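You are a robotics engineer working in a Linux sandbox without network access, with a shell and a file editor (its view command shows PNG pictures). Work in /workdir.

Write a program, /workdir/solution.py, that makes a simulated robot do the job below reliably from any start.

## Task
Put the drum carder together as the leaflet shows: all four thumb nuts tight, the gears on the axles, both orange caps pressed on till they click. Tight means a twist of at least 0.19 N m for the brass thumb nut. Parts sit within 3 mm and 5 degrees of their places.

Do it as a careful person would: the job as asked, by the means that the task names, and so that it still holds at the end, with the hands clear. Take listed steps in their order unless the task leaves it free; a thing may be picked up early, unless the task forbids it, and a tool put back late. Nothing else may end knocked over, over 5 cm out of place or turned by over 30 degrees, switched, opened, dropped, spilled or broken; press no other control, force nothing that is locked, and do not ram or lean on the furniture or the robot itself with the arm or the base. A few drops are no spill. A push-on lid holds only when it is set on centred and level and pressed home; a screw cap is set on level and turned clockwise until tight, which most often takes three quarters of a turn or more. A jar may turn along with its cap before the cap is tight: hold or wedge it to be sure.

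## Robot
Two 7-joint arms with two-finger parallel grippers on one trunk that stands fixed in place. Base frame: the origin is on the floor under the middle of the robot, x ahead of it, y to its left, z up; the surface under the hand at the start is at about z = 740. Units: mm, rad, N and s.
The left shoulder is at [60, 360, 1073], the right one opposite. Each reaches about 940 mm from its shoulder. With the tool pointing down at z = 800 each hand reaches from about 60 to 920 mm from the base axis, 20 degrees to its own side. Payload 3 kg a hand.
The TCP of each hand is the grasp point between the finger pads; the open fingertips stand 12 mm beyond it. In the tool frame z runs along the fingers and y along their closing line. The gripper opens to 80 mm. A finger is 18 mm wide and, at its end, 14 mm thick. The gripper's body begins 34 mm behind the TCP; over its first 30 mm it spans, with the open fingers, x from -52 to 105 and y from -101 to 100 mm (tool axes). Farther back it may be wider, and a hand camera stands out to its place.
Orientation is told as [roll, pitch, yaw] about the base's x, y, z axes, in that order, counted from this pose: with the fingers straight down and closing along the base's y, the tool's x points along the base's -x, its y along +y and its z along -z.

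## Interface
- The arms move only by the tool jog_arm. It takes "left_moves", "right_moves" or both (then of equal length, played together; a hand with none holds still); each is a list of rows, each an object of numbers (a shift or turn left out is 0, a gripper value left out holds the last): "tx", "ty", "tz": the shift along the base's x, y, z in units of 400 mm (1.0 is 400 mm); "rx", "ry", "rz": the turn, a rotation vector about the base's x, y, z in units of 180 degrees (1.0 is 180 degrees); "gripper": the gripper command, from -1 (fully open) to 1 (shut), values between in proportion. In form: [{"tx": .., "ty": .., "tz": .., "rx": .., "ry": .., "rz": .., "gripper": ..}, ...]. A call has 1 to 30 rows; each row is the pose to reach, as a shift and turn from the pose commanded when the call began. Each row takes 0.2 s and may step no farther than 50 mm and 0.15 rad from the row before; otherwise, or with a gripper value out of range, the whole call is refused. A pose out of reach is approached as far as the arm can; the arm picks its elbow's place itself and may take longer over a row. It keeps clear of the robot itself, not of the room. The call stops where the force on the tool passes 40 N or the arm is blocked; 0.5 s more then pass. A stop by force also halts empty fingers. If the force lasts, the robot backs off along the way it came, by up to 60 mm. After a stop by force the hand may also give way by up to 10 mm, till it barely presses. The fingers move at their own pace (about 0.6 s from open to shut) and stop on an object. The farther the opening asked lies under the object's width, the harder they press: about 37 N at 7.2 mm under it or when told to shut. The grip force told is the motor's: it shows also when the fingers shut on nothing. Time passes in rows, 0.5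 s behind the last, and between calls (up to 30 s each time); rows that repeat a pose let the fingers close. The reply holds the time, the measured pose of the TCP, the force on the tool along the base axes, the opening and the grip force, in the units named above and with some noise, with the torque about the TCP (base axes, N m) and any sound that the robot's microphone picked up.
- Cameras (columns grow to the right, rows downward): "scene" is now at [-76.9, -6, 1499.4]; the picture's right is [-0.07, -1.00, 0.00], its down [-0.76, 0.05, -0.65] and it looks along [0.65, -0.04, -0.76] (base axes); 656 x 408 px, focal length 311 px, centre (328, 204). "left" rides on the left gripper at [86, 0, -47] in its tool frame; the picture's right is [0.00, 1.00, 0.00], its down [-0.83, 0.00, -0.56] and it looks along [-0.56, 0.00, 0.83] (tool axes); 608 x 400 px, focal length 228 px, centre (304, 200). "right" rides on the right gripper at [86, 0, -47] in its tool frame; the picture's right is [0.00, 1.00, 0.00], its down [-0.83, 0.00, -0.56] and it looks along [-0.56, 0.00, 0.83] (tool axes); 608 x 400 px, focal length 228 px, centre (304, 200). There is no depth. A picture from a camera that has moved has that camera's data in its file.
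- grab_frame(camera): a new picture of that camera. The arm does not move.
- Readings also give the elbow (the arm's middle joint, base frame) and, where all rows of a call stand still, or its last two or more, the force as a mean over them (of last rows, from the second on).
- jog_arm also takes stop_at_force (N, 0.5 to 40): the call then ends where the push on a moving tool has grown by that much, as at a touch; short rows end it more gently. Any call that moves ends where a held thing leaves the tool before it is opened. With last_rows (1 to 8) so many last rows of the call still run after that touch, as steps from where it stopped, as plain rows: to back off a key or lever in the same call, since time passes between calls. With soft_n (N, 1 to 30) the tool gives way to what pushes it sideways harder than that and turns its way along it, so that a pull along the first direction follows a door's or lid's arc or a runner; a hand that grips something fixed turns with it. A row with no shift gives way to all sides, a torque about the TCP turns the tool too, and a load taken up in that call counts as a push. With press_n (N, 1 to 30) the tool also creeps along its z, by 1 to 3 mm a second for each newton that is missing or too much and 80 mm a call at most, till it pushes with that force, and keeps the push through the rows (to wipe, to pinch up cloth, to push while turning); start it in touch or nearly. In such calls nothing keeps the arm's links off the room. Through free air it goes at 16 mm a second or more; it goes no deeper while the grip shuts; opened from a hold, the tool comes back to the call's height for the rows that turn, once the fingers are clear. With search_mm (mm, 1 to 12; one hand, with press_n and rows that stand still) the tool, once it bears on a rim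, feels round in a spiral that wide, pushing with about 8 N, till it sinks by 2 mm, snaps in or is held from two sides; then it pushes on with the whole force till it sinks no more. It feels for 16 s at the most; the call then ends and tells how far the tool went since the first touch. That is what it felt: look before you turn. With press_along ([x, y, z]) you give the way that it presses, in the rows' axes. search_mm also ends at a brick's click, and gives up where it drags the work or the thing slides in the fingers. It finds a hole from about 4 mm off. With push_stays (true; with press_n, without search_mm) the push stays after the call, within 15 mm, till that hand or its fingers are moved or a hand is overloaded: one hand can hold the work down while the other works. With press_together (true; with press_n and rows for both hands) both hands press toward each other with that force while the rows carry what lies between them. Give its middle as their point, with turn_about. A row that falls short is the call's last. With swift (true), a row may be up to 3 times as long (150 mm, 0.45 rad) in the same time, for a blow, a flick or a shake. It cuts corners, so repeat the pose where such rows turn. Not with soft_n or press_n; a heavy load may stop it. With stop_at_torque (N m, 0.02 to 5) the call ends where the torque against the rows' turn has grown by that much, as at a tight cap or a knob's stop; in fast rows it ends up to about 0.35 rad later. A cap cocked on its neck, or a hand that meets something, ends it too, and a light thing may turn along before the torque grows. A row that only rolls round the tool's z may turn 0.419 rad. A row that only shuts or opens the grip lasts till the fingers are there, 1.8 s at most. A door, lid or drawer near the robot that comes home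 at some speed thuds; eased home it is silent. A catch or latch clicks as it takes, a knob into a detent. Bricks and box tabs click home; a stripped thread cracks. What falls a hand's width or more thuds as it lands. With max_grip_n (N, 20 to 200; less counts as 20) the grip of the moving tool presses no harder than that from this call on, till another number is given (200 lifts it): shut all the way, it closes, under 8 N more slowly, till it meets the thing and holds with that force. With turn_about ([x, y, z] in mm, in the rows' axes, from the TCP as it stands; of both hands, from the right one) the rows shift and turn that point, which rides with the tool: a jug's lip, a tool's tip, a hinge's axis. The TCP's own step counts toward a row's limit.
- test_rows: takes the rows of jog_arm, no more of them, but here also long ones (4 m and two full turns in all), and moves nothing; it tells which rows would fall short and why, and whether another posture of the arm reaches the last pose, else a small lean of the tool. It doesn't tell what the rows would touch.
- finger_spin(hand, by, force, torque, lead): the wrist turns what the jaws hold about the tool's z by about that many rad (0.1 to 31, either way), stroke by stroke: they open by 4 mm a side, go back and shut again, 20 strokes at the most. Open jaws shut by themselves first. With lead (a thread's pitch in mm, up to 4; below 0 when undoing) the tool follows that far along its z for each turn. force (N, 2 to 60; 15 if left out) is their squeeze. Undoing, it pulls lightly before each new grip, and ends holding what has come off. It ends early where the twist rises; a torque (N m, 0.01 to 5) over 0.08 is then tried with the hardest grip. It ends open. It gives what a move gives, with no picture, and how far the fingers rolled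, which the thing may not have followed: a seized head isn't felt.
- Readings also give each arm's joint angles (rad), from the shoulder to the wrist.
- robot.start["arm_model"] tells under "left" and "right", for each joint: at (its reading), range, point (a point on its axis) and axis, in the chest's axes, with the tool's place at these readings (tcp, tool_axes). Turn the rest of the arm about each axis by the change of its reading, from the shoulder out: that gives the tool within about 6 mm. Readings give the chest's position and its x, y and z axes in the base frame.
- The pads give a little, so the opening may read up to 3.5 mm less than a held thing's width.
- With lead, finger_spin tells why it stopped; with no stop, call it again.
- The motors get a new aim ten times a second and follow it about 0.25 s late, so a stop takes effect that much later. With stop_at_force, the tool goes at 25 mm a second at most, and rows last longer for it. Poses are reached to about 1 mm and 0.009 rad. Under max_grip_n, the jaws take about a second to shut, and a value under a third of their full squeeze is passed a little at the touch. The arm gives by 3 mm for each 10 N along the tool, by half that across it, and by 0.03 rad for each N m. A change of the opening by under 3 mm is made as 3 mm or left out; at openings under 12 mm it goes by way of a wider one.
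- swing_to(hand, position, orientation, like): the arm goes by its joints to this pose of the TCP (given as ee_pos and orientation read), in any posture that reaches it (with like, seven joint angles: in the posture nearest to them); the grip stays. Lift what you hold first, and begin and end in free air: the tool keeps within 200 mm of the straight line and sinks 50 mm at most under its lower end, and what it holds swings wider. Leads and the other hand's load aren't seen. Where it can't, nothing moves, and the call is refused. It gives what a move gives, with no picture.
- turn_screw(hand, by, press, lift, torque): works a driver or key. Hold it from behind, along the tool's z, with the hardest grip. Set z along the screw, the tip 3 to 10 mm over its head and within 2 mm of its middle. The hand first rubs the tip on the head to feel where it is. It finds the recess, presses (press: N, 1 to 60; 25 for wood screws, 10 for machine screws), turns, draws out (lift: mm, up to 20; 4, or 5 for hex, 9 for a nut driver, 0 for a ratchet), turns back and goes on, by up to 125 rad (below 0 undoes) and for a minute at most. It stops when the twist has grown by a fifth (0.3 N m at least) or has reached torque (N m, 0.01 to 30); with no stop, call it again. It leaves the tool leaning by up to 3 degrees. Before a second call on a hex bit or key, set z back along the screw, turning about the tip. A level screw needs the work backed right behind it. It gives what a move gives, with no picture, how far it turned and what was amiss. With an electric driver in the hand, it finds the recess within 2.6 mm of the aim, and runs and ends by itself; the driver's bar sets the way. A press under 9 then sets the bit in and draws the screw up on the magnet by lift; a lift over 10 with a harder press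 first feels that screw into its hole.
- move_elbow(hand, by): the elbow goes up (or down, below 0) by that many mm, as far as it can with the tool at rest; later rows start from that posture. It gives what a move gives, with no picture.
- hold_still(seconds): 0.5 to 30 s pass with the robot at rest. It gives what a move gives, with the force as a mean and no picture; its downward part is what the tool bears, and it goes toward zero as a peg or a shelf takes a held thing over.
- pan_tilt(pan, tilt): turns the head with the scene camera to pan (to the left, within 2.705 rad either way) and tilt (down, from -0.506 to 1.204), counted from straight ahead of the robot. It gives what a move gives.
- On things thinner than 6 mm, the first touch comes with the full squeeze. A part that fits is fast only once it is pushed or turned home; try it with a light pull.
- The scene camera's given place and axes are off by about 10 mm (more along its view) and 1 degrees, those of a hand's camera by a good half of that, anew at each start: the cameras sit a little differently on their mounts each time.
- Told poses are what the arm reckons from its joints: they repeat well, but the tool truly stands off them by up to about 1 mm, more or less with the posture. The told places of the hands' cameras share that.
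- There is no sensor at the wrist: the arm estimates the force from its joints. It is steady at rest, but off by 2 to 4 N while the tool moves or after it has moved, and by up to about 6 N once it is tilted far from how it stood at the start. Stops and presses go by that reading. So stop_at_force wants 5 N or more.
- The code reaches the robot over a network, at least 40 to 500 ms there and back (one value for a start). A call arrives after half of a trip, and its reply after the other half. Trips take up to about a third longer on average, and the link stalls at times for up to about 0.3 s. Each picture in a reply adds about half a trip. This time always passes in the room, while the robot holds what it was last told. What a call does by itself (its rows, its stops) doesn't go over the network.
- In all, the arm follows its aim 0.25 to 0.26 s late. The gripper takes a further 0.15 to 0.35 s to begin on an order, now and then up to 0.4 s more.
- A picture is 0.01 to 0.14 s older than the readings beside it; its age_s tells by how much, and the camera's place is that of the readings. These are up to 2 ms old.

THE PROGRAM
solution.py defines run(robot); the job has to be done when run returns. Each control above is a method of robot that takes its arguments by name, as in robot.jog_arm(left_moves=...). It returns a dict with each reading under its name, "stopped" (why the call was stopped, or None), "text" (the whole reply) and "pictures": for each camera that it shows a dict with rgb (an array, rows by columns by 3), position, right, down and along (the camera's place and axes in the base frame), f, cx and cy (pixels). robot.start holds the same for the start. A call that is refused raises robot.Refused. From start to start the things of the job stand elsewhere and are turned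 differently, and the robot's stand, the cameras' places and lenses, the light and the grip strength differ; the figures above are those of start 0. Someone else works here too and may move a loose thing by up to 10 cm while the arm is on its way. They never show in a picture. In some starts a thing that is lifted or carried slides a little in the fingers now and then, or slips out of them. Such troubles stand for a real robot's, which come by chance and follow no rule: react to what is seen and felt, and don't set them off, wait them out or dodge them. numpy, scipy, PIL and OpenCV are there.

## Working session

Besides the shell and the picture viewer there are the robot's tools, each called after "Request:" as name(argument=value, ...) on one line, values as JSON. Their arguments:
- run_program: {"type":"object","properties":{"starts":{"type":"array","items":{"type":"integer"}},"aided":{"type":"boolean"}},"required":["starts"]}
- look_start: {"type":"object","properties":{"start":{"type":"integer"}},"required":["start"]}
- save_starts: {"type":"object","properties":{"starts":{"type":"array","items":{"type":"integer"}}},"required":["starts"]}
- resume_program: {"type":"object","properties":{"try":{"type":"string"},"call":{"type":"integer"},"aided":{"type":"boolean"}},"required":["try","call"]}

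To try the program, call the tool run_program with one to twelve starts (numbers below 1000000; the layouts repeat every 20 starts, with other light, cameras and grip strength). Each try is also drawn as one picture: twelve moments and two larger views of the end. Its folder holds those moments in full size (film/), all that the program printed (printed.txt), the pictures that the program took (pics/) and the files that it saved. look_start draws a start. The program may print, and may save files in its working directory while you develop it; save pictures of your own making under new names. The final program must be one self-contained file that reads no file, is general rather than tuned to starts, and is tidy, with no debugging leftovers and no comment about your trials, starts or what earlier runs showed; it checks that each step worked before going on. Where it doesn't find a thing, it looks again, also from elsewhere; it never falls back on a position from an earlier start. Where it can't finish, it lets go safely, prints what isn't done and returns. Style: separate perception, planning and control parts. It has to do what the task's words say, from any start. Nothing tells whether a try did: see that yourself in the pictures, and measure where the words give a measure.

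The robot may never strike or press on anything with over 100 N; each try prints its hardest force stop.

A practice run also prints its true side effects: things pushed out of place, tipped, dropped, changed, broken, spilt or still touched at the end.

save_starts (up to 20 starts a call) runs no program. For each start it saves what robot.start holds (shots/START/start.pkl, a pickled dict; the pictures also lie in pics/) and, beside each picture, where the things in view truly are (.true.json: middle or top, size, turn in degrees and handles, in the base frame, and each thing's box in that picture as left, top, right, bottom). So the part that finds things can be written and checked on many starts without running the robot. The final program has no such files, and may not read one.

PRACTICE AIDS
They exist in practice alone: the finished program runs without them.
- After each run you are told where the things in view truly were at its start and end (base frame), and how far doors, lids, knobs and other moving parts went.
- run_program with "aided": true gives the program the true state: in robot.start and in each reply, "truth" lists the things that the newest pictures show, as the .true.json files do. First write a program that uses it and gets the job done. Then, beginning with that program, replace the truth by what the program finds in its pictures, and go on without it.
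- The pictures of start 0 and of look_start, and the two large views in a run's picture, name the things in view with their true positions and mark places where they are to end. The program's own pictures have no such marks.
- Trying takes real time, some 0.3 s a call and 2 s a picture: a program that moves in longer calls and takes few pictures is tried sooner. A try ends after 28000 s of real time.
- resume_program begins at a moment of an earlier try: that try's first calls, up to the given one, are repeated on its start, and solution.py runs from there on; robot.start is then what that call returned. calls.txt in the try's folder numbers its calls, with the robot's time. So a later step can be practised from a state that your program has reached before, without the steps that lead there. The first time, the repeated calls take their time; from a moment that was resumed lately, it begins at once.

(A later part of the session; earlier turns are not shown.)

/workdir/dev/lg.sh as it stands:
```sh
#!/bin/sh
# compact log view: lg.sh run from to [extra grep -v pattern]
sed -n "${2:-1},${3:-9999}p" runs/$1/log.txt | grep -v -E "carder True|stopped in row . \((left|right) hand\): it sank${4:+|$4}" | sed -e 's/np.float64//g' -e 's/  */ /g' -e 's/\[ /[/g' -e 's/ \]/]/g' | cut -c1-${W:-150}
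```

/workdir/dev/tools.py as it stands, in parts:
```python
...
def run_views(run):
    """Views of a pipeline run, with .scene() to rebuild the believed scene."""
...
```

```bash
cd /workdir; n=$(grep -n "== crank" runs/030_start204/log.txt | head -1 | cut -d: -f1); W=150 sh dev/lg.sh 030_start204 $n $((n+135)) "follow|in hand.*[0-9] $|grip"
```

```text
 1738.4 #936 == crank gear
 1738.4 #936 PLAN crank gear right pick [173 -201 56] y-92 l[30 11] o63 | put [17 -62 62] y-87 l[30 -11] short 0.0 bs 12 seat 
 1768.1 #955 axle shift -1.1
 1784.4 #965 lined up [-0.1 -50.7 -0.1 0.1 -0. 0.1] F [0. -0.5 -1.2]
 1786.9 #966 CAUGHT [-0.2 -46.5 -0.3 -0.1 -0. 0.1] F [0.9 -4.5 -3.]
 1793.5 #967 felt [0.8 -0.3 -0. -0.3 -0.1 0.2] F [-3.3 -2.3 -0.7]
 1793.5 #967 letting go [0.8 -0.3 -0. -0.3 -0.1 0.2] F [-3.3 -2.3 -0.7]
 1811.1 #980 trace 2 r0.76 [17.1 -59.1 56.4 -1.1 -21.6 -0.5] v 258
 1811.1 #980 MOUNTED crank gear (18.0, -59, 56.5)
 1811.1 #980 == white gear
 1811.1 #980 PLAN white gear left pick [72 -198 96] y-1 l[0 0] o26 | put [-72 -59 93] y0 l[0 -30] short 20.0 bs 12 seat 
 1843.5 #1001 axle shift -1.0
 1847.2 #1002 stopped: stopped in row 9 (right hand): the arm was blocked (forearm on something outside); the commanded pose is now the measured one
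 1847.2 #1002 !! SETBACK in travel : the right hand was stopped on its way
 1852.3 #1005 placing ('[-72 -59 92] y180 l[0 -29]', (20.0), (-51.0, -59, 56.5))
 1864.1 #1014 axle shift -0.5
 1878.5 #1023 lined up [0.3 -51.1 -0.4 -0.3 0.6 0.1] F [-0.2 -0.8 -0.6]
 1879.7 #1024 CAUGHT [0.5 -49.9 -0.5 -0.7 0.5 -0.1] F [-1.1 -0.6 -1.3]
 1897.0 #1025 felt [1.8 -49.2 -2.7 -0.4 1.1 -0.3] F [-3.6 1.6 0.3]
 1898.0 #1026 CAUGHT [1.7 -49.1 -2.4 -0.5 1.1 -0.5] F [-1.2 -2.6 0.8]
 1915.0 #1027 felt [2.8 -48.9 -5.3 -0.6 0.4 -0.1] F [-3.7 -0.2 0.5]
 1916.1 #1028 CAUGHT [2.6 -48.7 -5. -0.5 0.7 -0.4] F [-2.2 -1.2 -0.3]
 1924.1 #1029 felt [-0.2 -36. -9.3 -1. 1.3 -0.6] F [-1.5 -1.9 -0.5]
 1925.2 #1030 CAUGHT [-0.1 -36. -10. -1.2 1.3 -0.8] F [-3.6 -2.8 -0.8]
 1942.4 #1031 felt [-0.9 -35.7 -13. -1.1 2.4 -0.6] F [-1.5 -0.7 0.8]
 1952.4 #1036 stopped: stopped in row 12 (right hand): the arm was blocked (forearm on something outside); the commanded pose is now the measured one
 1955.9 #1037 swing_to None [-0.14, 0.01, 0.18] [360.0, -395.1, 1119.9] 79.9
 1955.9 #1037 !! SETBACK in put_on : the white gear does not go on
 1955.9 #1037 placing ('[-72 -59 92] y180 l[0 -29]', (20.0), (-51.0, -59, 56.5))
 1963.0 #1045 axle shift -1.0
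 1977.6 #1054 lined up [0.4 -50.4 0.6 -0. -1. -0.3] F [0.3 -1.6 0.3]
 1978.8 #1055 CAUGHT [0.8 -49.5 0.1 -0. -0.9 -0.3] F [-1.7 -2.6 -0.3]
 1996.0 #1056 felt [0.4 -49.1 -3.3 -0.5 -0.5 -0.4] F [-4.5 -2. -0.1]
 1997.1 #1057 CAUGHT [0.2 -48.9 -2.8 -0.4 -0.9 -0.4] F [-3.5 -1.3 -1.2]
 2014.1 #1058 felt [1.6 -48.8 -4. -0.5 -0.1 -0.4] F [-7.1 0.3 0.5]
 2015.2 #1059 CAUGHT [2.6 -48.4 -4.1 -0.3 -1.3 -0.5] F [-4.1 -1. 0.8]
 2032.3 #1060 felt [2.8 -48.2 -5.9 0. -1.8 -0.4] F [-5.9 -1.4 -1.2]
 2033.3 #1061 CAUGHT [3. -48. -7.3 -0.4 -1.1 -0.2] F [-2. -0.5 0.7]
 2038.6 #1062 felt [3.1 -35.5 -9.2 -0.5 -0.9 -0.5] F [-1.1 -1.7 -2.1]
 2049.2 #1067 !! SETBACK in put_on : the white gear does not go on
 2049.2 #1067 placing ('[-71 -59 93] y-0 l[0 -31]', (20.0), (-51.0, -59, 56.5))
 2061.5 #1076 axle shift -0.1
 2077.7 #1086 lined up [-0.2 -50.8 0.4 -0.3 0.1 -0.] F [-0.7 -1.5 -0.3]
 2078.7 #1087 CAUGHT [0.3 -49.8 0.2 -0.2 0.1 0.] F [-1.4 -0.9 0.]
 2095.9 #1088 felt [0.8 -49.3 -3. -0.3 -0.1 -0.2] F [-6.9 -1.3 2.4]
 2097.1 #1089 CAUGHT [0.3 -48.6 -2.8 -0.3 -0.2 -0.] F [-1.5 -0.6 0.]
 2114.3 #1090 felt [0.3 -48.2 -5.9 -0.5 0.5 -0.5] F [-6.2 -1.8 -0.6]
 2115.3 #1091 CAUGHT [0.5 -48.2 -6.1 -0.3 0.1 -0.3] F [-1.9 0. -1.1]
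 2132.4 #1092 felt [0.8 -47.9 -8.4 -0.3 -0.2 -0.5] F [-5.9 0.7 0.3]
 2133.5 #1093 CAUGHT [0.8 -48. -8.7 -0.6 0.1 -0.5] F [-1.3 -1.1 -1.8]
 2139.3 #1094 felt [-0.4 -35.3 -12.2 -0.4 0.6 0.1] F [-0.3 -0.8 0.6]
 2149.9 #1099 !! SETBACK in put_on : the white gear does not go on
 2149.9 #1099 placing ('[72 -198 94] y-0 l[0 -1]', (0.0), None)
 2160.4 #1108 !! SETBACK in go : stopped in row 9 (left hand): the force on the tool changed by as much as was asked; the commanded pose now lies on t
 2160.4 #1108 placing ('[-245 -100 86] y45 l[0 0]', (0.0), None)
 2171.7 #1119 lined up [-0.6 0. 11.8 0. 0. 0.1] F [-1.6 -2.9 0.1]
 2173.2 #1120 CAUGHT [-0.4 -0.1 3.5 0.1 -0.1 0.1] F [-1.1 -1.1 0.7]
 2190.2 #1121 felt [-3.3 1. 2.5 0.2 -0.3 -0.7] F [-1.6 -0.8 6.7]
 2190.2 #1121 letting go [-3.3 1. 2.5 0.2 -0.3 -0.7] F [-1.6 -0.8 6.7]
 2194.3 #1124 off by [4. 0.6] left [0.36, 0.26, -0.22, 2.31, 0.13, 0.58, -1.08] [438.59, 0.58, -1.01]
 2197.2 #1129 == white gear
 2197.2 #1129 PLAN white gear left pick [-245 -95 87] y44 l[0 0] o26 | put [-72 -59 93] y0 l[0 -30] short 20.0 bs 12 seat 
 2201.5 #1130 off by [4.2 0.7] left [0.4, 0.16, -0.21, 2.42, 0.05, 0.56, -0.95] [406.59, 0.57, -0.92]
 2203.1 #1132 off by [4.1 0.6] left [0.3, 0.34, -0.21, 2.15, 0.1, 0.66, -1.08] [481.01, 0.66, -1.02]
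 2207.4 #1136 off by [4.3 0.6] left [0.35, 0.38, -0.2, 2.28, 0.15, 0.49, -1.08] [445.01, 0.5, -0.98]
 2208.4 #1137 off by [4.1 0.6] left [0.35, 0.38, -0.2, 2.28, 0.15, 0.49, -1.08] [445.01, 0.5, -0.98]
 2220.1 #1149 axle shift -1.3
 2235.0 #1158 lined up [0.3 -50.8 -0.6 -0.3 -0.2 0.2] F [-1.4 -3. 0.]
 2238.0 #1159 letting go [-0.6 -20. -0.4 -0.3 -0.2 0.2] F [-0.7 0.1 2.5]
 2252.9 #1171 trace 2 r0.81 [-53.8 -78.4 56.6 0.2 -30.2 -0.3] v 300
 2252.9 #1171 == white gear
 2252.9 #1171 PLAN white gear left pick [-34 -76 114] y-3 l[0 0] o26 | put [-51 -59 93] y-0 l[0 0] short 0.0 bs None seat HOME
 2256.8 #1175 trace 1 r0.77 [-54. -78.3 56.8 -0.1 -30.2 -0.9] v 302
 2258.2 #1177 trace 1 r0.82 [-53.8 -78.4 57.1 -0.1 -30.2 -0.6] v 303
 2265.0 #1181 letting go [-2.6 -0.8 0.8 -0.6 0.1 0.] F [-0.2 -0.8 -1.]
 2272.2 #1189 trace 2 r0.80 [-53.1 -59.4 57.3 -0.3 -30.2 -0.2] v 307
 2272.2 #1189 MOUNTED white gear (-51.0, -59, 56.5)
 2272.2 #1189 == axle cap
 2272.2 #1189 PLAN axle cap right pick [-164 -131 17] y-90 l[20 0] o33 | put [-51 -92 64] y-90 l[20 0] short 0.0 bs 0 seat 
```

```bash
cd /workdir; n=$(grep -n "== axle cap" runs/030_start204/log.txt | head -1 | cut -d: -f1); W=190 sh dev/lg.sh 030_start204 $n $((n+135)) "in hand.*[0-9] $|grip" | cut -c1-190; grep -c "" runs/030_start205/calls.txt; sed -n 1030,1036p runs/030_start205/calls.txt | cut -c1-300; ls runs/030_start205 runs/030_start204
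```

```text
 2272.2 #1189 == axle cap
 2272.2 #1189 PLAN axle cap right pick [-164 -131 17] y-90 l[20 0] o33 | put [-51 -92 64] y-90 l[20 0] short 0.0 bs 0 seat 
 2286.2 #1195 follow [-1.8 1.7 -1.7 1.2 3.6 0.5] r0.85 v 309
 2288.2 #1197 follow [-0.2 0.2 -0. -0.1 -0.5 0.5] r0.86 v 310
 2301.8 #1208 axle shift -0.8
 2322.0 #1219 lined up [-0.1 -15.5 0.1 0.6 -0.6 0.3] F [-2. -2. -0.5]
 2325.0 #1220 push [-0.3 -2.1 -0. 0.3 -0.6 0.3] F [-2.1 -2.1 -1.]
 2326.0 #1221 push [-0.4 -1.7 -0.2 0.2 -0.6 0.4] F [-4.9 -1.4 -0.9]
 2327.0 #1222 push [-0.6 -1.3 -0.3 0.2 -0.6 0.4] F [-7.8 -0.8 -1.]
 2328.0 #1223 HEARD heard: snap
 2328.0 #1223 push [-0.4 -0.1 -0.8 0.2 -0.7 0.4] F [-10.2 -1.3 -0.3]
 2329.0 #1224 push [-0.4 -0. -0.8 0.3 -0.7 0.2] F [-6.5 -1.5 -0.5]
 2329.0 #1224 letting go [-0.4 -0. -0.8 0.3 -0.7 0.2] F [-6.5 -1.5 -0.5]
 2333.8 #1227 off by [8.7 0.1] right [1.22, 0.55, -0.41, 1.97, -0.26, 0.55, -1.7] [527.91, 0.63, -1.6]
 2347.3 #1237 trace 2 r0.90 [-52.4 -86.2 56.9 1.5 -0.7 -0.2] v 319
 2347.3 #1237 MOUNTED axle cap (-51.0, -85.5, 56.5)
 2347.3 #1237 == axle cap
 2347.3 #1237 PLAN axle cap left pick [-214 -132 16] y-90 l[30 0] o33 | put [18 -94 64] y-90 l[30 0] short 0.0 bs 12 seat 
 2363.7 #1243 follow [1. 0.6 0.8 0.2 0.5 0.3] r0.94 v 321
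 2365.2 #1245 follow [-0.2 -0.2 -0.1 0. 0. 0.5] r0.88 v 322
 2372.3 #1250 !! SETBACK in travel : the left hand has no safe way
 2372.3 #1250 placing ('[18 -93 63] y-90 l[30 0]', (0.0), (18.0, -85.5, 56.5))
 2377.9 #1256 axle shift -0.7
 2392.5 #1261 off by [23.6 0.3] right [-0.46, 1.46, 1.48, 1.63, -1.45, 1.47, -1.63] [583.39, 0.76, -2.26]
 2393.3 #1262 off by [23.6 0.3] right [-0.46, 1.46, 1.48, 1.63, -1.45, 1.47, -1.63] [583.39, 0.76, -2.26]
 2393.3 #1262 !! SETBACK in go : the right hand fell short
 2400.2 #1266 stopped: stopped in row 7 (right hand): the arm was blocked (forearm on something outside); the commanded pose is now the measured one
 2404.4 #1267 swing_to None [0.15, -0.02, 0.09] [359.5, -395.5, 1120.2] 79.9
 2404.4 #1267 placing ('[18 -93 63] y-90 l[30 0]', (0.0), (18.0, -85.5, 56.5))
 2409.0 #1273 axle shift -0.9
 2419.7 #1278 off by [32. 0.4] right [-0.46, 1.44, 1.48, 1.63, -1.45, 1.48, -1.62] [583.49, 0.76, -2.26]
 2420.5 #1279 off by [32.2 0.4] right [-0.46, 1.44, 1.48, 1.63, -1.45, 1.48, -1.62] [583.49, 0.76, -2.26]
 2420.5 #1279 !! SETBACK in go : the right hand fell short
 2427.1 #1283 stopped: stopped in row 7 (right hand): the arm was blocked (forearm on something outside); the commanded pose is now the measured one
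 2431.3 #1284 swing_to None [-0.01, -0.06, 0.07] [360.2, -395.5, 1120.5] 79.9
 2431.3 #1284 placing ('[21 -93 62] y-98 l[31 27]', (0.0), (18.0, -85.5, 56.5))
 2435.1 #1288 off by [56.2 0.5] left [1.66, 0.77, -0.86, 1.86, 2.86, -0.57, 0.75] [431.47, 0.73, -2.0]
 2435.9 #1289 off by [73.1 0.1] left [1.67, 0.75, -0.86, 1.87, 2.84, -0.58, 0.75] [403.88, 0.74, -2.17]
 2436.7 #1290 off by [88.6 1.1] left [1.68, 0.73, -0.87, 1.88, 2.84, -0.57, 0.75] [433.72, 0.82, -2.14]
 2436.7 #1290 !! SETBACK in act : swing_to was refused: it found no way there; nothing moved
 2436.7 #1290 placing None
 2436.7 #1290 placing None
 2436.7 #1290 placing None
 2436.7 #1290 placing None
 2436.7 #1290 !! SETBACK in carry_out : the axle cap can't be put down
 2446.4 #1292 letting go [-11.2 -29.4 -49. 0.7 29.3 -0.2] F [5.1 0.1 2.1]
 2451.1 #1296 off by [75.1 0.5] left [1.77, 0.74, -0.89, 1.92, 2.85, -0.58, 0.8] [391.41, 0.75, -2.14]
 2453.6 #1297 off by [301.3 148.3] left [1.98, 0.33, -1.24, 2.23, 2.86, -0.57, 1.58] [332.3, 1.31, -0.12]
 2458.2 #1298 swing_to None [0.15, 0.43, 0.07] [359.6, 395.4, 1119.8] 79.7
 2458.2 #1298 END
10309
1030 1862.3 s jog_arm
1031 1863.3 s jog_arm
1032 1865.0 s jog_arm
1033 1868.5 s jog_arm
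1034 1869.6 s jog_arm
1035 1870.6 s jog_arm
1036 1871.7 s jog_arm
runs/030_start204:
calls.txt
film
film.png
log.txt
pics
printed.txt
solution.py
views.pkl

runs/030_start205:
calls.txt
film
film.png
log.txt
pics
printed.txt
solution.py
views.pkl
```

```bash
cd /workdir; for r in 204 205 207 217; do echo "--- $r"; grep -E "SETBACK|HEARD|SLID|FIND|found|stopped:|force|planner|HOME|SPARE" runs/030_start$r/log.txt | grep -v -E "it sank|amount asked" | awk -v r=$r '!(r==204 && $1>1738)' | sed -e 's/np.float64//g' -e 's/  */ /g' | cut -c1-150 | head -32; done
```

```text
--- 204
 49.2 #34 PLAN thumb nut right pick [ 100 -143 16] y-70 l[-9 -3] o41 | put [ -71 -219 15] y-40 l[-6 -8] short 0.0 bs None SPARE 
 224.8 #137 PLAN feed chute right pick [-210 -295 40] y-144 l[2 7] o66 | put [ -70 -139 42] y90 l[10 0] short 0.0 bs None SPARE 
 248.7 #149 stopped: stopped in row 3 (right hand): the held thing left the tool; the commanded pose is now the measured one
 248.7 #149 !! SETBACK in move : the feed chute slipped out of the fingers
 248.7 #149 FIND AGAIN feed chute [383.8 317.9 805.2]
 267.9 #159 found [-218.9 -292.4 3.5 58.3 26.6 -119.4] cpu 14
 267.9 #159 PLAN feed chute left pick [-235 -311 40] y50 l[-6 5] o66 | put [ -83 -160 42] y180 l[ 0 -60] short 0.0 bs None SPARE 
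 373.4 #233 !! SETBACK in travel : the left hand has no safe way
 379.5 #238 in hand [ 0.3 0.9 -0. ] 0.70 [0.4 2.1 1.9] 0.74 [ 0. -1.1 -1.8] 0.71 v 78 SLID [-0. 1.2 1.8]
 491.4 #321 PLAN bearing rail left pick [ 99 -34 114] y-0 l[0 5] o30 | put [ 78 -34 81] y-0 l[0 5] short 0.0 bs None seat HOME
 520.1 #340 PLAN bearing rail left pick [-136 76 26] y90 l[0 0] o30 | put [-176 76 25] y90 l[0 0] short 0.0 bs None SPARE 
 583.1 #389 in hand [ 0.1 1.9 -0.1] 0.94 [1.8 6.2 6. ] 0.88 [-1.4 -3.7 -5.4] 0.91 v 125 SLID [1.2 3.8 5.4]
 685.2 #457 in hand [ 1.9 -1.2 2. ] 0.66 [ 1. 2. -1.8] 0.79 [ 0.8 -2.9 3.3] 0.72 v 147 SLID [-0.8 2.8 -3.3]
 1129.6 #657 PLAN thumb nut right pick [ -63 -285 14] y-96 l[23 -2] o34 | put [-242 -252 17] y140 l[16 19] short 0.0 bs None SPARE 
 1152.2 #670 stopped: stopped in row 1 (right hand): the held thing left the tool; the commanded pose is now the measured one
 1152.2 #670 !! SETBACK in move : the thumb nut slipped out of the fingers
 1152.2 #670 FIND AGAIN thumb nut [346. 174.4 785.7]
 1169.8 #678 found [ -62.4 -280.9 3.6 36.3 3.4 -0. ] cpu 11
 1169.8 #678 PLAN thumb nut right pick [ -62 -285 14] y-85 l[16 2] o34 | put [-242 -251 17] y160 l[ 7 19] short 0.0 bs None SPARE 
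 1209.0 #695 in hand [ 1.8 -0. -3.5] 0.76 [ 1. -0.6 -9.9] 0.73 [0.5 0.8 5.8] 0.76 v 196 SLID [-0.5 -0.9 -5.8]
 1218.1 #699 in hand [ 1. 0.7 -4.1] 0.72 [-2.2 4.7 1.6] 0.59 [ 2.4 -3.4 -5.6] 0.72 v 198 SLID [-2.6 3.4 5.6]
 1507.3 #820 PLAN thumb nut right pick [-111 -284 11] y-90 l[30 0] o41 | put [-209 -251 15] y140 l[10 11] short 0.0 bs None SPARE 
 1530.8 #833 !! SETBACK in travel : the right hand has no safe way
 1563.0 #862 !! SETBACK in travel : the right hand has no safe way
--- 205
 177.8 #100 PLAN feed chute right pick [-185 -299 38] y-161 l[ 9 -1] o66 | put [-245 -258 42] y-90 l[0 0] short 0.0 bs None SPARE 
 245.9 #149 in hand [0.9 0.4 0. ] 0.87 [ 0. -1.1 -1.9] 0.85 [0.8 1.5 2. ] 0.87 v 52 SLID [-0.8 -1.6 -2. ]
 277.6 #170 !! SETBACK in act : swing_to was refused: it found no way there; nothing moved
 282.3 #173 !! SETBACK in act : swing_to was refused: it found no way there; nothing moved
 302.8 #186 !! SETBACK in travel : the right hand has no safe way
 348.3 #225 in hand [ 0.3 -0.5 -0.2] 0.64 [ 0.1 1.2 -2.6] 0.73 [ 0.2 -1.6 0.7] 0.63 v 72 SLID [-0.2 1.6 -0. ]
 391.7 #257 in hand [ 1.1 1.2 -0.6] 0.83 [-1.5 1.1 0.2] 0.92 [ 2.3 -0.4 -0.4] 0.95 v 82 SLID [-2.3 0.4 0.4]
 393.4 #259 in hand [1. 0.3 0.1] 0.85 [ 3.9 2.4 -2.6] 0.78 [-1.7 -2.2 2.4] 0.88 v 83 SLID [ 1.7 2.1 -2.4]
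 426.2 #272 PLAN bearing rail left pick [-137 75 25] y90 l[0 0] o30 | put [-176 76 25] y90 l[0 0] short 0.0 bs None SPARE 
 462.0 #289 in hand [ 0.5 4.7 -3. ] 0.65 [ 0.7 1.6 -0.6] 0.66 [ 0.5 1.9 -1.8] 0.74 v 92 SLID [-0.6 -1.8 1.8]
 509.9 #326 in hand [ 0.1 0.6 -0.1] 0.97 [-1.1 0.6 0.3] 0.95 [ 1.1 0.2 -0.5] 0.98 v 103 SLID [-1.1 -0.2 0.5]
 1070.2 #601 !! SETBACK in travel : the right hand has no safe way
 1606.9 #850 !! SETBACK in go : the left hand fell short
 1635.6 #868 stopped: stopped in row 2 (right hand): the arm was blocked; the commanded pose is now the measured one
 1635.6 #868 !! SETBACK in go : stopped in row 2 (right hand): the arm was blocked; the commanded pose is now the measured one
 1639.9 #871 stopped: stopped in row 5 (left hand): the arm was blocked (arm near the other arm); the commanded pose is now the measured one
 1669.4 #891 !! SETBACK in go : the left hand fell short
 1703.2 #915 !! SETBACK in go : the left hand fell short
 1797.2 #984 PLAN white gear left pick [-33 -82 114] y-1 l[0 0] o26 | put [-51 -59 93] y0 l[0 0] short 0.0 bs None seat HOME
--- 207
 49.4 #34 PLAN thumb nut right pick [ -76 -287 10] y-84 l[18 2] o41 | put [ -71 -250 18] y-140 l[ 3 -4] short 0.0 bs None SPARE 
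 276.3 #173 !! SETBACK in act : swing_to was refused: it found no way there; nothing moved
 360.6 #239 planner cpu 24 True
 425.6 #272 PLAN bearing rail right pick [-137 -91 21] y-90 l[40 0] o30 | put [-176 -91 23] y-90 l[40 0] short 0.0 bs None SPARE 
 499.0 #323 in hand [ 0.9 0.3 -0.2] 0.98 [ 0.9 3.7 -4.7] 0.96 [ 0.3 -3.4 4.4] 0.98 v 102 SLID [-0.2 3.3 -4.4]
 962.0 #541 !! SETBACK in travel : the right hand has no safe way
 1614.3 #818 planner cpu 36 False
 1614.3 #818 !! SETBACK in advance : no way is found to take the crank gear
 1614.3 #818 FIND AGAIN crank gear [ 408.4 -177.5 798.6]
 1654.6 #826 found [ 174. -198.1 51.4 0. 0.1 -1.2] cpu 13
 1654.6 #826 planner cpu 25 False
 1654.6 #826 !! SETBACK in advance : no way is found to take the crank gear
 1654.6 #826 FIND AGAIN crank gear [ 408.2 -178.2 799.2]
 1697.0 #834 found [ 174. -198.2 51.3 -0. 0.1 -0.9] cpu 13
 1697.0 #834 planner cpu 26 False
 1697.0 #834 !! SETBACK in advance : no way is found to take the crank gear
 1697.0 #834 FIND AGAIN crank gear [ 408. -178.1 799.1]
 1739.5 #842 found [ 174. -198.4 51.2 0. 0.1 -1.1] cpu 13
 1739.5 #842 planner cpu 25 False
 1739.5 #842 !! SETBACK in advance : no way is found to take the crank gear
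 1739.5 #842 FIND AGAIN crank gear [ 407.9 -178.1 799. ]
 1782.0 #850 found [ 174. -198.3 51.2 0. 0.1 -0.8] cpu 13
 1782.0 #850 planner cpu 24 False
 1782.0 #850 !! SETBACK in advance : no way is found to take the crank gear
 1782.0 #850 FIND AGAIN crank gear [ 408. -178.1 799. ]
 1824.5 #858 found [ 173.8 -198.2 51.4 -0. 0.1 -1.1] cpu 13
 1824.5 #858 planner cpu 25 False
 1824.5 #858 !! SETBACK in advance : no way is found to take the crank gear
 1824.5 #858 FIND AGAIN crank gear [ 408.1 -177.9 799.1]
 1867.0 #866 found [ 173.9 -198.3 51.4 -0. 0.1 -0.9] cpu 12
--- 217
 46.9 #34 PLAN thumb nut left pick [ -9 -174 16] y110 l[-5 -2] o41 | put [-245 -249 15] y100 l[-5 -1] short 0.0 bs None SPARE 
 107.5 #65 PLAN thumb nut left pick [ 169 -151 21] y80 l[0 0] o41 | put [ -65 -192 20] y-20 l[0 0] short 0.0 bs None SPARE 
 157.6 #84 in hand [ 2.2 -0.6 -4.9] 0.37 [ 2.8 -0.6 2.2] 0.94 [ 6.1 -4.7 -2.6] 0.40 v 31 SLID [-5.8 5.1 2.6]
 230.3 #134 PLAN side wall left pick [-221 -9 58] y90 l[5 0] o30 | put [ 0 -130 55] y0 l[ 0 -5] short 0.0 bs None SPARE 
 377.3 #246 !! SETBACK in travel : the right hand has no safe way
 487.4 #332 PLAN bearing rail right pick [100 -33 118] y-180 l[0 6] o30 | put [ 78 -34 80] y-180 l[0 6] short 0.0 bs None seat HOME
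 565.9 #373 in hand [-4.4 5. -5.3] 0.67 [ 0.3 1.1 -1.5] 0.80 [-2.3 1.9 -1.6] 0.74 v 120 SLID [ 2.2 -1.9 1.6]
 609.5 #406 !! SETBACK in act : swing_to was refused: it found no way there; nothing moved
 614.8 #411 !! SETBACK in act : swing_to was refused: it found no way there; nothing moved
 618.8 #416 !! SETBACK in act : swing_to was refused: it found no way there; nothing moved
 622.6 #421 !! SETBACK in act : swing_to was refused: it found no way there; nothing moved
 706.3 #490 in hand [-1.9 1.4 -0.1] 0.89 [-6. 4.1 -0.5] 0.76 [ 3.3 -2.4 0.2] 0.90 v 154 SLID [-3.3 2.4 -0.2]
 746.1 #522 !! SETBACK in travel : the right hand has no safe way
 1213.0 #723 in hand [-0.2 1.5 -3.1] 0.87 [-6.7 3.2 -4.8] 0.46 * 0.87 [10.5 -0.4 4.5] 0.87 [-6.6 2.7 5.1] 0.68 v 199 SLID [3.9 1.3 2.8]
 1414.7 #803 PLAN thumb nut right pick [ -42 -286 11] y-91 l[21 0] o41 | put [-244 -251 15] y160 l[ 5 14] short 0.0 bs None SPARE 
 1434.9 #819 in hand [ 0. 0.5 -2.5] 0.83 [-1.9 3. -1.8] 0.82 [ 1.1 -2. -1.2] 0.84 v 217 SLID [-1.1 2. 1.2]
 1463.9 #848 in hand [-0.3 0.8 -3.4] 0.87 [ 7.8 -2.8 10.2] 0.72 [ -7.3 3.2 -13.1] 0.86 v 227 SLID [ 7.2 -3. 13.1]
 1501.1 #869 FIND AGAIN thumb nut [755.9 -41.6 862.4]
 1511.8 #877 found [-102.3 90.3 6.4 0. 0.1 0. ] cpu 7
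 1511.8 #877 planner cpu 19 False
 1511.8 #877 !! SETBACK in advance : no way is found to take the thumb nut
 1511.8 #877 FIND AGAIN thumb nut [818.9 -6.1 753.6]
 1549.8 #885 found [-102.2 90.4 6.3 0. 0.1 -0. ] cpu 7
 1549.8 #885 planner cpu 19 False
 1549.8 #885 !! SETBACK in advance : no way is found to take the thumb nut
 1549.8 #885 FIND AGAIN thumb nut [819. -6.2 753.5]
 1587.6 #893 found [-102.2 90.3 6.6 0. 0.1 0. ] cpu 6
 1587.6 #893 planner cpu 19 False
 1587.6 #893 !! SETBACK in advance : no way is found to take the thumb nut
 1587.6 #893 FIND AGAIN thumb nut [818.9 -6.2 753.9]
 1624.4 #901 found [-102.3 90.4 6.4 0. 0.1 0. ] cpu 7
 1624.4 #901 planner cpu 19 False
```

```bash
cd /workdir; for r in 205 207 217; do echo "--- $r"; head -700 runs/030_start$r/log.txt | grep -E "PLAN|off by|swing|blocked|fell short|no safe|placing" | grep -B1 -A1 -E "off by|swing|blocked|fell short|no safe" | grep -v "^--" | sed -e 's/np.float64//g' -e 's/  */ /g' -e 's/\[ /[/g' | cut -c1-135 | head -44; done
```

```text
--- 205
 261.6 #162 PLAN small drum left pick [262 -149 32] y-90 l[0 0] o56 | put [-51 0 60] y-90 l[0 0] short 0.0 bs None seat 
 275.9 #168 off by [17.6 0.4] left [0.91, 0.88, 0.3, 1.39, -0.31, 0.92, -2.16] [657.03, 0.93, -2.3]
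 276.8 #169 off by [155. 0.1] left [0.91, 0.88, 0.3, 1.39, -0.31, 0.92, -2.16] [654.91, 1.16, -2.32]
 277.6 #170 off by [156. 0.4] left [0.91, 0.88, 0.3, 1.39, -0.31, 0.92, -2.16] [667.83, 1.2, -2.3]
 277.6 #170 !! SETBACK in act : swing_to was refused: it found no way there; nothing moved
 277.6 #170 PLAN small drum left pick [262 -149 32] y90 l[5 0] o56 | put [-51 0 59] y90 l[5 0] short 0.0 bs None seat 
 280.6 #171 off by [13.8 135.9] left [0.68, 0.98, 0.64, 1.36, -0.65, 0.99, -1.22] [645.45, 0.83, 0.9]
 281.4 #172 off by [155.6 0.2] left [0.68, 0.98, 0.64, 1.36, -0.65, 0.99, -1.23] [654.93, 1.15, -1.54]
 282.3 #173 off by [156.2 136.1] left [0.68, 0.98, 0.64, 1.36, -0.65, 0.99, -1.23] [655.05, 1.1, 0.88]
 282.3 #173 !! SETBACK in act : swing_to was refused: it found no way there; nothing moved
 282.3 #173 PLAN small drum right pick [262 -149 32] y90 l[-5 0] o56 | put [-51 0 59] y90 l[-5 0] short 0.0 bs None seat 
 284.5 #174 off by [155.6 0. ] left [0.68, 0.98, 0.64, 1.36, -0.65, 0.99, -1.23] [654.88, 1.15, -1.54]
 302.8 #186 !! SETBACK in travel : the right hand has no safe way
 302.8 #186 placing ('[-51 1 59] y90 l[-5 10]', (0.0), (-51.0, 0, 56.5))
 365.1 #239 PLAN bearing rail right pick [-177 -46 26] y-90 l[10 0] o30 | put [-37 -34 80] y180 l[0 -10] short 12.0 bs None seat 
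 421.8 #266 off by [4.6 0.5] right [0.3, 0.52, 0.3, 1.9, -0.36, 0.92, -0.45] [543.55, 0.89, -0.6]
 423.1 #267 off by [4.8 0.4] right [0.3, 0.48, 0.32, 1.87, -0.34, 0.99, -0.46] [549.82, 0.96, -0.6]
 424.6 #269 off by [5.1 0.5] right [0.32, 0.38, 0.35, 1.98, -0.31, 0.98, -0.42] [524.77, 0.96, -0.54]
 426.2 #271 off by [4.8 0.5] right [0.28, 0.53, 0.3, 1.74, -0.34, 1.06, -0.53] [579.59, 1.03, -0.66]
 426.2 #272 PLAN bearing rail left pick [-137 75 25] y90 l[0 0] o30 | put [-176 76 25] y90 l[0 0] short 0.0 bs None SPARE 
 441.6 #273 off by [4.4 0.5] right [0.27, 0.44, 0.32, 1.69, -0.29, 1.2, -0.57] [591.58, 1.18, -0.67]
 444.5 #274 off by [4.9 0.4] right [-0.11, -0.84, -0.0, 2.68, -0.0, 1.31, -0.12] [331.95, 1.31, -0.12]
 476.5 #303 PLAN bearing rail right pick [-176 -47 25] y-90 l[15 0] o23 | put [-38 34 80] y-180 l[0 -15] short 12.0 bs None seat 
 487.6 #306 off by [4.8 0.3] right [0.52, 0.7, 0.26, 1.77, -0.68, 0.66, -1.59] [568.98, 0.59, -1.83]
 489.1 #308 off by [5.2 0.3] right [0.57, 0.94, 0.27, 1.34, -0.62, 0.84, -1.7] [650.52, 0.78, -1.88]
 490.9 #310 off by [4.9 0.5] right [0.53, 0.82, 0.26, 1.59, -0.66, 0.71, -1.64] [606.4, 0.65, -1.86]
 494.1 #312 off by [4.4 0.5] right [0.54, 0.92, 0.23, 1.52, -0.69, 0.67, -1.63] [618.03, 0.6, -1.86]
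 495.2 #313 off by [4.4 0.5] right [0.54, 0.92, 0.23, 1.52, -0.69, 0.67, -1.63] [618.03, 0.6, -1.86]
 526.3 #339 PLAN drum guard left pick [-186 -162 19] y-90 l[0 0] o30 | put [-76 36 87] y-90 l[0 0] short 4.0 bs None seat 
 1054.5 #590 PLAN thumb nut right pick [-252 -182 16] y170 l[1 5] o41 | put [77 34 108] y170 l[1 5] short 0.0 bs None seat 
 1070.2 #601 !! SETBACK in travel : the right hand has no safe way
 1070.2 #601 placing ('[77 34 108] y170 l[1 5]', (0.0), (76.0, 34.0, 93))
 1554.3 #816 PLAN white gear right pick [71 -198 96] y180 l[0 0] o26 | put [-72 -59 93] y-180 l[0 -30] short 20.0 bs 12 seat 
 1589.7 #839 off by [341.4 115. ] left [-1.48, 0.69, 2.05, 2.31, -0.63, 1.26, -0.56] [682.63, 1.3, -2.79]
 1590.6 #840 off by [354.8 114.5] left [-1.47, 0.69, 2.05, 2.31, -0.63, 1.26, -0.56] [682.53, 1.25, -2.79]
 1594.0 #841 swing_to None [0.43, -0.15, -0.06] [648.4, -118.8, 989.2] 55.9
 1597.5 #843 off by [12.7 0.2] left [0.2, 1.06, 0.86, 1.1, -0.76, 1.28, -2.49] [680.51, 1.12, -2.79]
 1600.2 #846 off by [9.9 0.3] left [0.29, 0.98, 0.64, 1.17, -0.58, 1.16, -2.54] [666.92, 1.05, -2.78]
 1601.7 #847 off by [25.1 0. ] left [0.29, 0.91, 0.66, 1.12, -0.54, 1.27, -2.56] [682.97, 1.24, -2.78]
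 1605.3 #849 off by [41.9 0.3] left [0.1, 1.12, 1.08, 1.15, -0.94, 1.36, -2.4] [666.92, 1.05, -2.78]
 1606.9 #850 off by [10.4 0.3] left [0.25, 0.98, 0.7, 1.2, -0.62, 1.18, -2.51] [666.92, 1.05, -2.78]
 1606.9 #850 !! SETBACK in go : the left hand fell short
 1609.4 #852 off by [7.6 0. ] left [0.27, 0.93, 0.72, 1.1, -0.58, 1.3, -2.54] [682.37, 1.23, -2.78]
 1612.5 #854 off by [518.6 171. ] left [-0.18, 0.78, 1.12, 1.55, -0.73, 1.27, -1.94] [332.09, 1.31, -0.12]
--- 207
 265.5 #166 PLAN small drum left pick [263 -149 31] y90 l[5 0] o56 | put [-51 0 59] y90 l[5 0] short 0.0 bs None seat 
 274.6 #171 off by [6.4 0.6] left [1.05, 0.94, 0.07, 1.25, -0.15, 0.9, 0.86] [667.39, 0.9, 0.82]
 275.5 #172 off by [154.4 0.3] left [1.05, 0.94, 0.07, 1.26, -0.15, 0.9, 0.86] [674.32, 1.16, 0.81]
 276.3 #173 off by [154.7 0.3] left [1.05, 0.94, 0.07, 1.26, -0.15, 0.9, 0.86] [676.64, 1.16, 0.81]
 276.3 #173 !! SETBACK in act : swing_to was refused: it found no way there; nothing moved
 276.3 #173 PLAN small drum left pick [263 -149 31] y-90 l[0 0] o56 | put [-51 0 59] y-90 l[0 0] short 0.0 bs None seat 
 557.0 #369 PLAN brush bar right pick [-118 -163 17] y90 l[0 0] o30 | put [76 36 87] y90 l[0 0] short 4.0 bs None seat 
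 572.4 #373 swing_to None [-0.05, 0.13, 0.19] [360.0, 395.2, 1120.2] 80.0
 614.9 #404 PLAN thumb nut right pick [-179 -314 8] y-140 l[0 0] o41 | put [-76 -34 108] y-160 l[0 0] short 0.0 bs None seat 
 948.0 #529 PLAN thumb nut right pick [-69 -250 14] y170 l[0 0] o41 | put [-76 34 108] y60 l[0 0] short 0.0 bs None seat 
 962.0 #541 !! SETBACK in travel : the right hand has no safe way
 962.0 #541 placing ('[-76 34 108] y60 l[0 0]', (0.0), (-76.0, 34.0, 93))
--- 217
 356.0 #233 PLAN small drum right pick [261 -149 33] y-90 l[-5 0] o56 | put [-51 0 59] y-90 l[-5 0] short 0.0 bs None seat 
 377.3 #246 !! SETBACK in travel : the right hand has no safe way
 377.3 #246 placing ('[-51 0 59] y-90 l[-5 10]', (0.0), (-51.0, 0, 56.5))
 580.9 #387 PLAN drum guard left pick [-185 -235 19] y-90 l[0 0] o30 | put [-76 -36 87] y-90 l[0 0] short 4.0 bs None seat 
 607.9 #404 off by [53.5 0.2] left [2.85, -1.5, -1.55, 1.35, -1.51, 1.6, -2.4] [650.4, 1.02, -2.87]
 608.7 #405 off by [62.9 0.2] left [2.86, -1.41, -1.6, 1.34, -1.41, 1.57, -2.41] [648.16, 1.14, -2.94]
 609.5 #406 off by [81.6 0.1] left [2.86, -1.43, -1.58, 1.34, -1.43, 1.59, -2.4] [660.88, 1.18, -2.87]
 609.5 #406 !! SETBACK in act : swing_to was refused: it found no way there; nothing moved
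 609.5 #406 placing ('[-76 -36 87] y-90 l[0 0]', (4.0), (-76.0, 0, 81))
 612.3 #409 off by [53. 0.] left [2.86, -1.48, -1.58, 1.35, -1.48, 1.58, -2.4] [650.4, 1.02, -2.87]
 613.3 #410 off by [51.3 0.5] left [2.86, -1.38, -1.62, 1.33, -1.37, 1.57, -2.41] [648.48, 1.15, -2.94]
 614.8 #411 off by [74.9 0.5] left [2.86, -1.4, -1.59, 1.33, -1.4, 1.59, -2.41] [660.88, 1.18, -2.87]
 614.8 #411 !! SETBACK in act : swing_to was refused: it found no way there; nothing moved
 614.8 #411 placing ('[-76 -36 87] y-90 l[0 0]', (4.0), (-76.0, 0, 81))
 617.2 #414 off by [51. 0.3] left [2.86, -1.46, -1.6, 1.35, -1.46, 1.57, -2.4] [650.4, 1.02, -2.87]
 618.0 #415 off by [62.2 0.1] left [2.86, -1.41, -1.61, 1.35, -1.41, 1.57, -2.4] [648.24, 1.15, -2.93]
 618.8 #416 off by [80.4 0.4] left [2.86, -1.43, -1.58, 1.34, -1.44, 1.6, -2.4] [660.88, 1.18, -2.87]
 618.8 #416 !! SETBACK in act : swing_to was refused: it found no way there; nothing moved
 618.8 #416 placing ('[-76 -36 87] y-90 l[0 0]', (4.0), (-76.0, 0, 81))
 621.1 #419 off by [50.9 0.3] left [2.86, -1.48, -1.58, 1.34, -1.47, 1.58, -2.4] [650.4, 1.02, -2.87]
 621.9 #420 off by [63.5 0.2] left [2.86, -1.41, -1.61, 1.34, -1.4, 1.57, -2.41] [649.16, 1.15, -2.94]
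 622.6 #421 off by [81.5 0.4] left [2.86, -1.43, -1.58, 1.34, -1.43, 1.59, -2.4] [660.88, 1.18, -2.87]
 622.6 #421 !! SETBACK in act : swing_to was refused: it found no way there; nothing moved
 622.6 #421 placing ('[-186 -234 18] y-90 l[0 0]', (0.0), None)
 641.8 #440 PLAN drum guard right pick [-185 -234 17] y90 l[0 0] o30 | put [-76 -36 87] y90 l[0 0] short 4.0 bs None seat 
 653.5 #444 swing_to None [0.07, -0.06, 0.14] [359.8, 395.3, 1120.2] 80.1
 687.9 #474 PLAN brush bar right pick [-117 -235 19] y90 l[0 0] o30 | put [76 -36 87] y90 l[0 0] short 4.0 bs None seat 
 727.1 #509 PLAN thumb nut right pick [-72 -184 13] y110 l[0 0] o41 | put [-76 -34 105] y130 l[0 0] short 0.0 bs None seat 
 746.1 #522 !! SETBACK in travel : the right hand has no safe way
 746.1 #522 placing ('[-76 -34 105] y130 l[0 0]', (0.0), (-76.0, -34.0, 93))
```

```bash
cd /workdir; sed -n 110,205p dev/src/c_edges.py; cat > /tmp/t.py <<'EOF'
exec(open('dev/tools.py').read())
out=[]
for run in sys.argv[1:]:
    V=run_views(run); D=V.data; ref=None
    for k,d in enumerate(D):
        if d['load'] and not D[k-1]['load']:
            ks=[k]
            while ks[-1]+1<len(D) and (D[ks[-1]+1]['load'] or D[ks[-1]+1]['side']!=d['side'] and ks[-1]+3<len(D) and D[ks[-1]+3]['load']): ks.append(ks[-1]+1)
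            ks=[j for j in ks if D[j]['load']]
            out.append((run,k-1,ks,d['load'][0],d['load'][1]))
pickle.dump(out,open('/tmp/loads.pkl','wb')); print(len(out),sum(len(o[2]) for o in out))
EOF
python /tmp/t.py 030_start204 030_start205 030_start207 030_start217 027_start200 027_start201 027_start202 027_start203
```

```text
        eye = self.eye
        for shape, T in others:
            if shown.any():
                back = inverse(T)
                shown[shown] = ~shape.blocks(apply(back, points[shown]), apply(back, eye))
        return shown


def sample(image, pixels):
    flat = pixels.reshape(-1, 2).astype(np.float32)
    padded = np.resize(flat, (-(-len(flat) // 256) * 256, 2)).reshape(-1, 256, 2)
    values = cv2.remap(image, padded[..., 0], padded[..., 1], cv2.INTER_LINEAR, borderMode=cv2.BORDER_REPLICATE)
    return values.reshape((-1,) + image.shape[2:])[:len(flat)].reshape(pixels.shape[:-1] + image.shape[2:])


# =====================================================================================
# Perception: fitting a shape to the edges in the pictures
# =====================================================================================

class EdgeSearch:
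    """The picture's edges that lie near a shape's edges, searched across each of them."""
    PEAKS, STRIDE, FAINT = 4, 0.5, 0.14

    def __init__(self, view, shape, T, others, reach):
        rows = shape.edges(apply(inverse(T), view.eye))
        points = apply(T, rows[:, :3])
        lifted = points + 0.6 * rows[:, 6:9] @ T[:3, :3].T
        pixels, _ = view.project(points)
        along = view.project(points + 0.5 * rows[:, 3:6] @ T[:3, :3].T)[0] - pixels
        others = list(others) + [load for load in view.carried if load[0] is not shape]
        keep = view.shows(lifted, others) & (np.linalg.norm(along, axis=1) > 0.08)
        self.view, self.local, self.pixels = view, rows[keep, :3], pixels[keep]
        if not keep.any():
            return
        along = unit(along[keep])
        self.across = np.column_stack([-along[:, 1], along[:, 0]])
        steps = np.arange(-reach - 1.5, reach + 1.6, self.STRIDE)
        grid = (self.pixels[:, None, None] + steps[:, None, None] * self.across[:, None, None]
                + np.array([-1.6, -0.8, 0, 0.8, 1.6])[:, None] * along[:, None, None])
        profile = sample(view.tones, grid).mean(2)
        slope = np.linalg.norm(profile[:, 3:] - profile[:, :-3], axis=2) / (3 * self.STRIDE)
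        left, middle, right = slope[:, :-2], slope[:, 1:-1], slope[:, 2:]
        places = (steps[2:-3] + self.STRIDE / 2
                  + self.STRIDE * np.clip(0.5 * (right - left) / np.maximum(2 * middle - left - right, 1e-6), -1, 1))
        height = np.where((middle >= left) & (middle > right), middle, 0)
        best = np.argsort(-height, 1)[:, :self.PEAKS]
        height = np.take_along_axis(height, best, 1)
        self.places = np.take_along_axis(places, best, 1)
        self.strength = height ** 2 / (height ** 2 + self.FAINT ** 2) * np.sqrt(height / (height[:, :1] + 1e-6))

    def misfit(self, T, blur, local=None):
        """Distance of each sample to its likely edge, its weight, and its derivative by a twist of T."""
        points = apply(T, self.local if local is None else local)
        pixels, depth = self.view.project(points)
        away = self.places - ((pixels - self.pixels) * self.across).sum(1)[:, None]
        belief = self.strength * np.exp(-0.5 * (away / blur) ** 2)
        total = belief.sum(1)
        flat = (pixels - self.view.centre) / self.view.f
        push = np.column_stack([self.across, -(self.across * flat).sum(1)]) * (self.view.f / depth)[:, None]
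        push = push @ self.view.frame()[:3, :3].T
        return ((belief * away).sum(1) / (total + 1e-9), total / (total + 0.25),
                np.hstack([push, np.cross(points - T[:3, 3], push)]))


@dataclass
class Fit:
    pose: np.ndarray
    score: float
    count: int
    spread: np.ndarray


def fit_edges(shape, start, views, others=(), slack=(5, 5, 5, 5, 5, 5), reaches=(5, 3, 2), expected=None, axes=np.eye(3)):
    """The pose near start at which the shape's edges match the pictures best.

    slack is how far the pose may lie from the expected one (mm and degrees along the base axes).
    The score is the share of the edges that were found, between 0 and 1."""
    axes = np.kron(np.eye(2), axes)
    stiffness = axes @ np.diag(1 / (np.array(slack, float) * np.r_[1, 1, 1, np.radians([1, 1, 1])]) ** 2) @ axes.T
    expected = start if expected is None else expected
    T, searches, normal = start, [], stiffness
    for reach in reaches:
        searches = [s for s in (EdgeSearch(v, shape, T, others, reach) for v in views) if len(s.local)]
        if not searches:
            return Fit(start, 0.0, 0, np.array(slack, float))
        for blur in np.geomspace(0.6 * reach, max(0.3 * reach, 0.7), 5):
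            away, weight, change = (np.concatenate(x) for x in zip(*(s.misfit(T, blur) for s in searches)))
            weighted = change * weight[:, None]
            normal = weighted.T @ change + stiffness
            T = twisted(T, np.linalg.solve(normal, weighted.T @ away + stiffness @ twist_between(T, expected)))
    weight = np.concatenate([s.misfit(T, 0.7)[1] for s in searches])
    doubt = np.sqrt(np.diag(axes.T @ np.linalg.inv(normal) @ axes))
    return Fit(T, float(weight.mean() / 0.8), len(weight), np.r_[doubt[:3], np.degrees(doubt[3:])])
130 517
```

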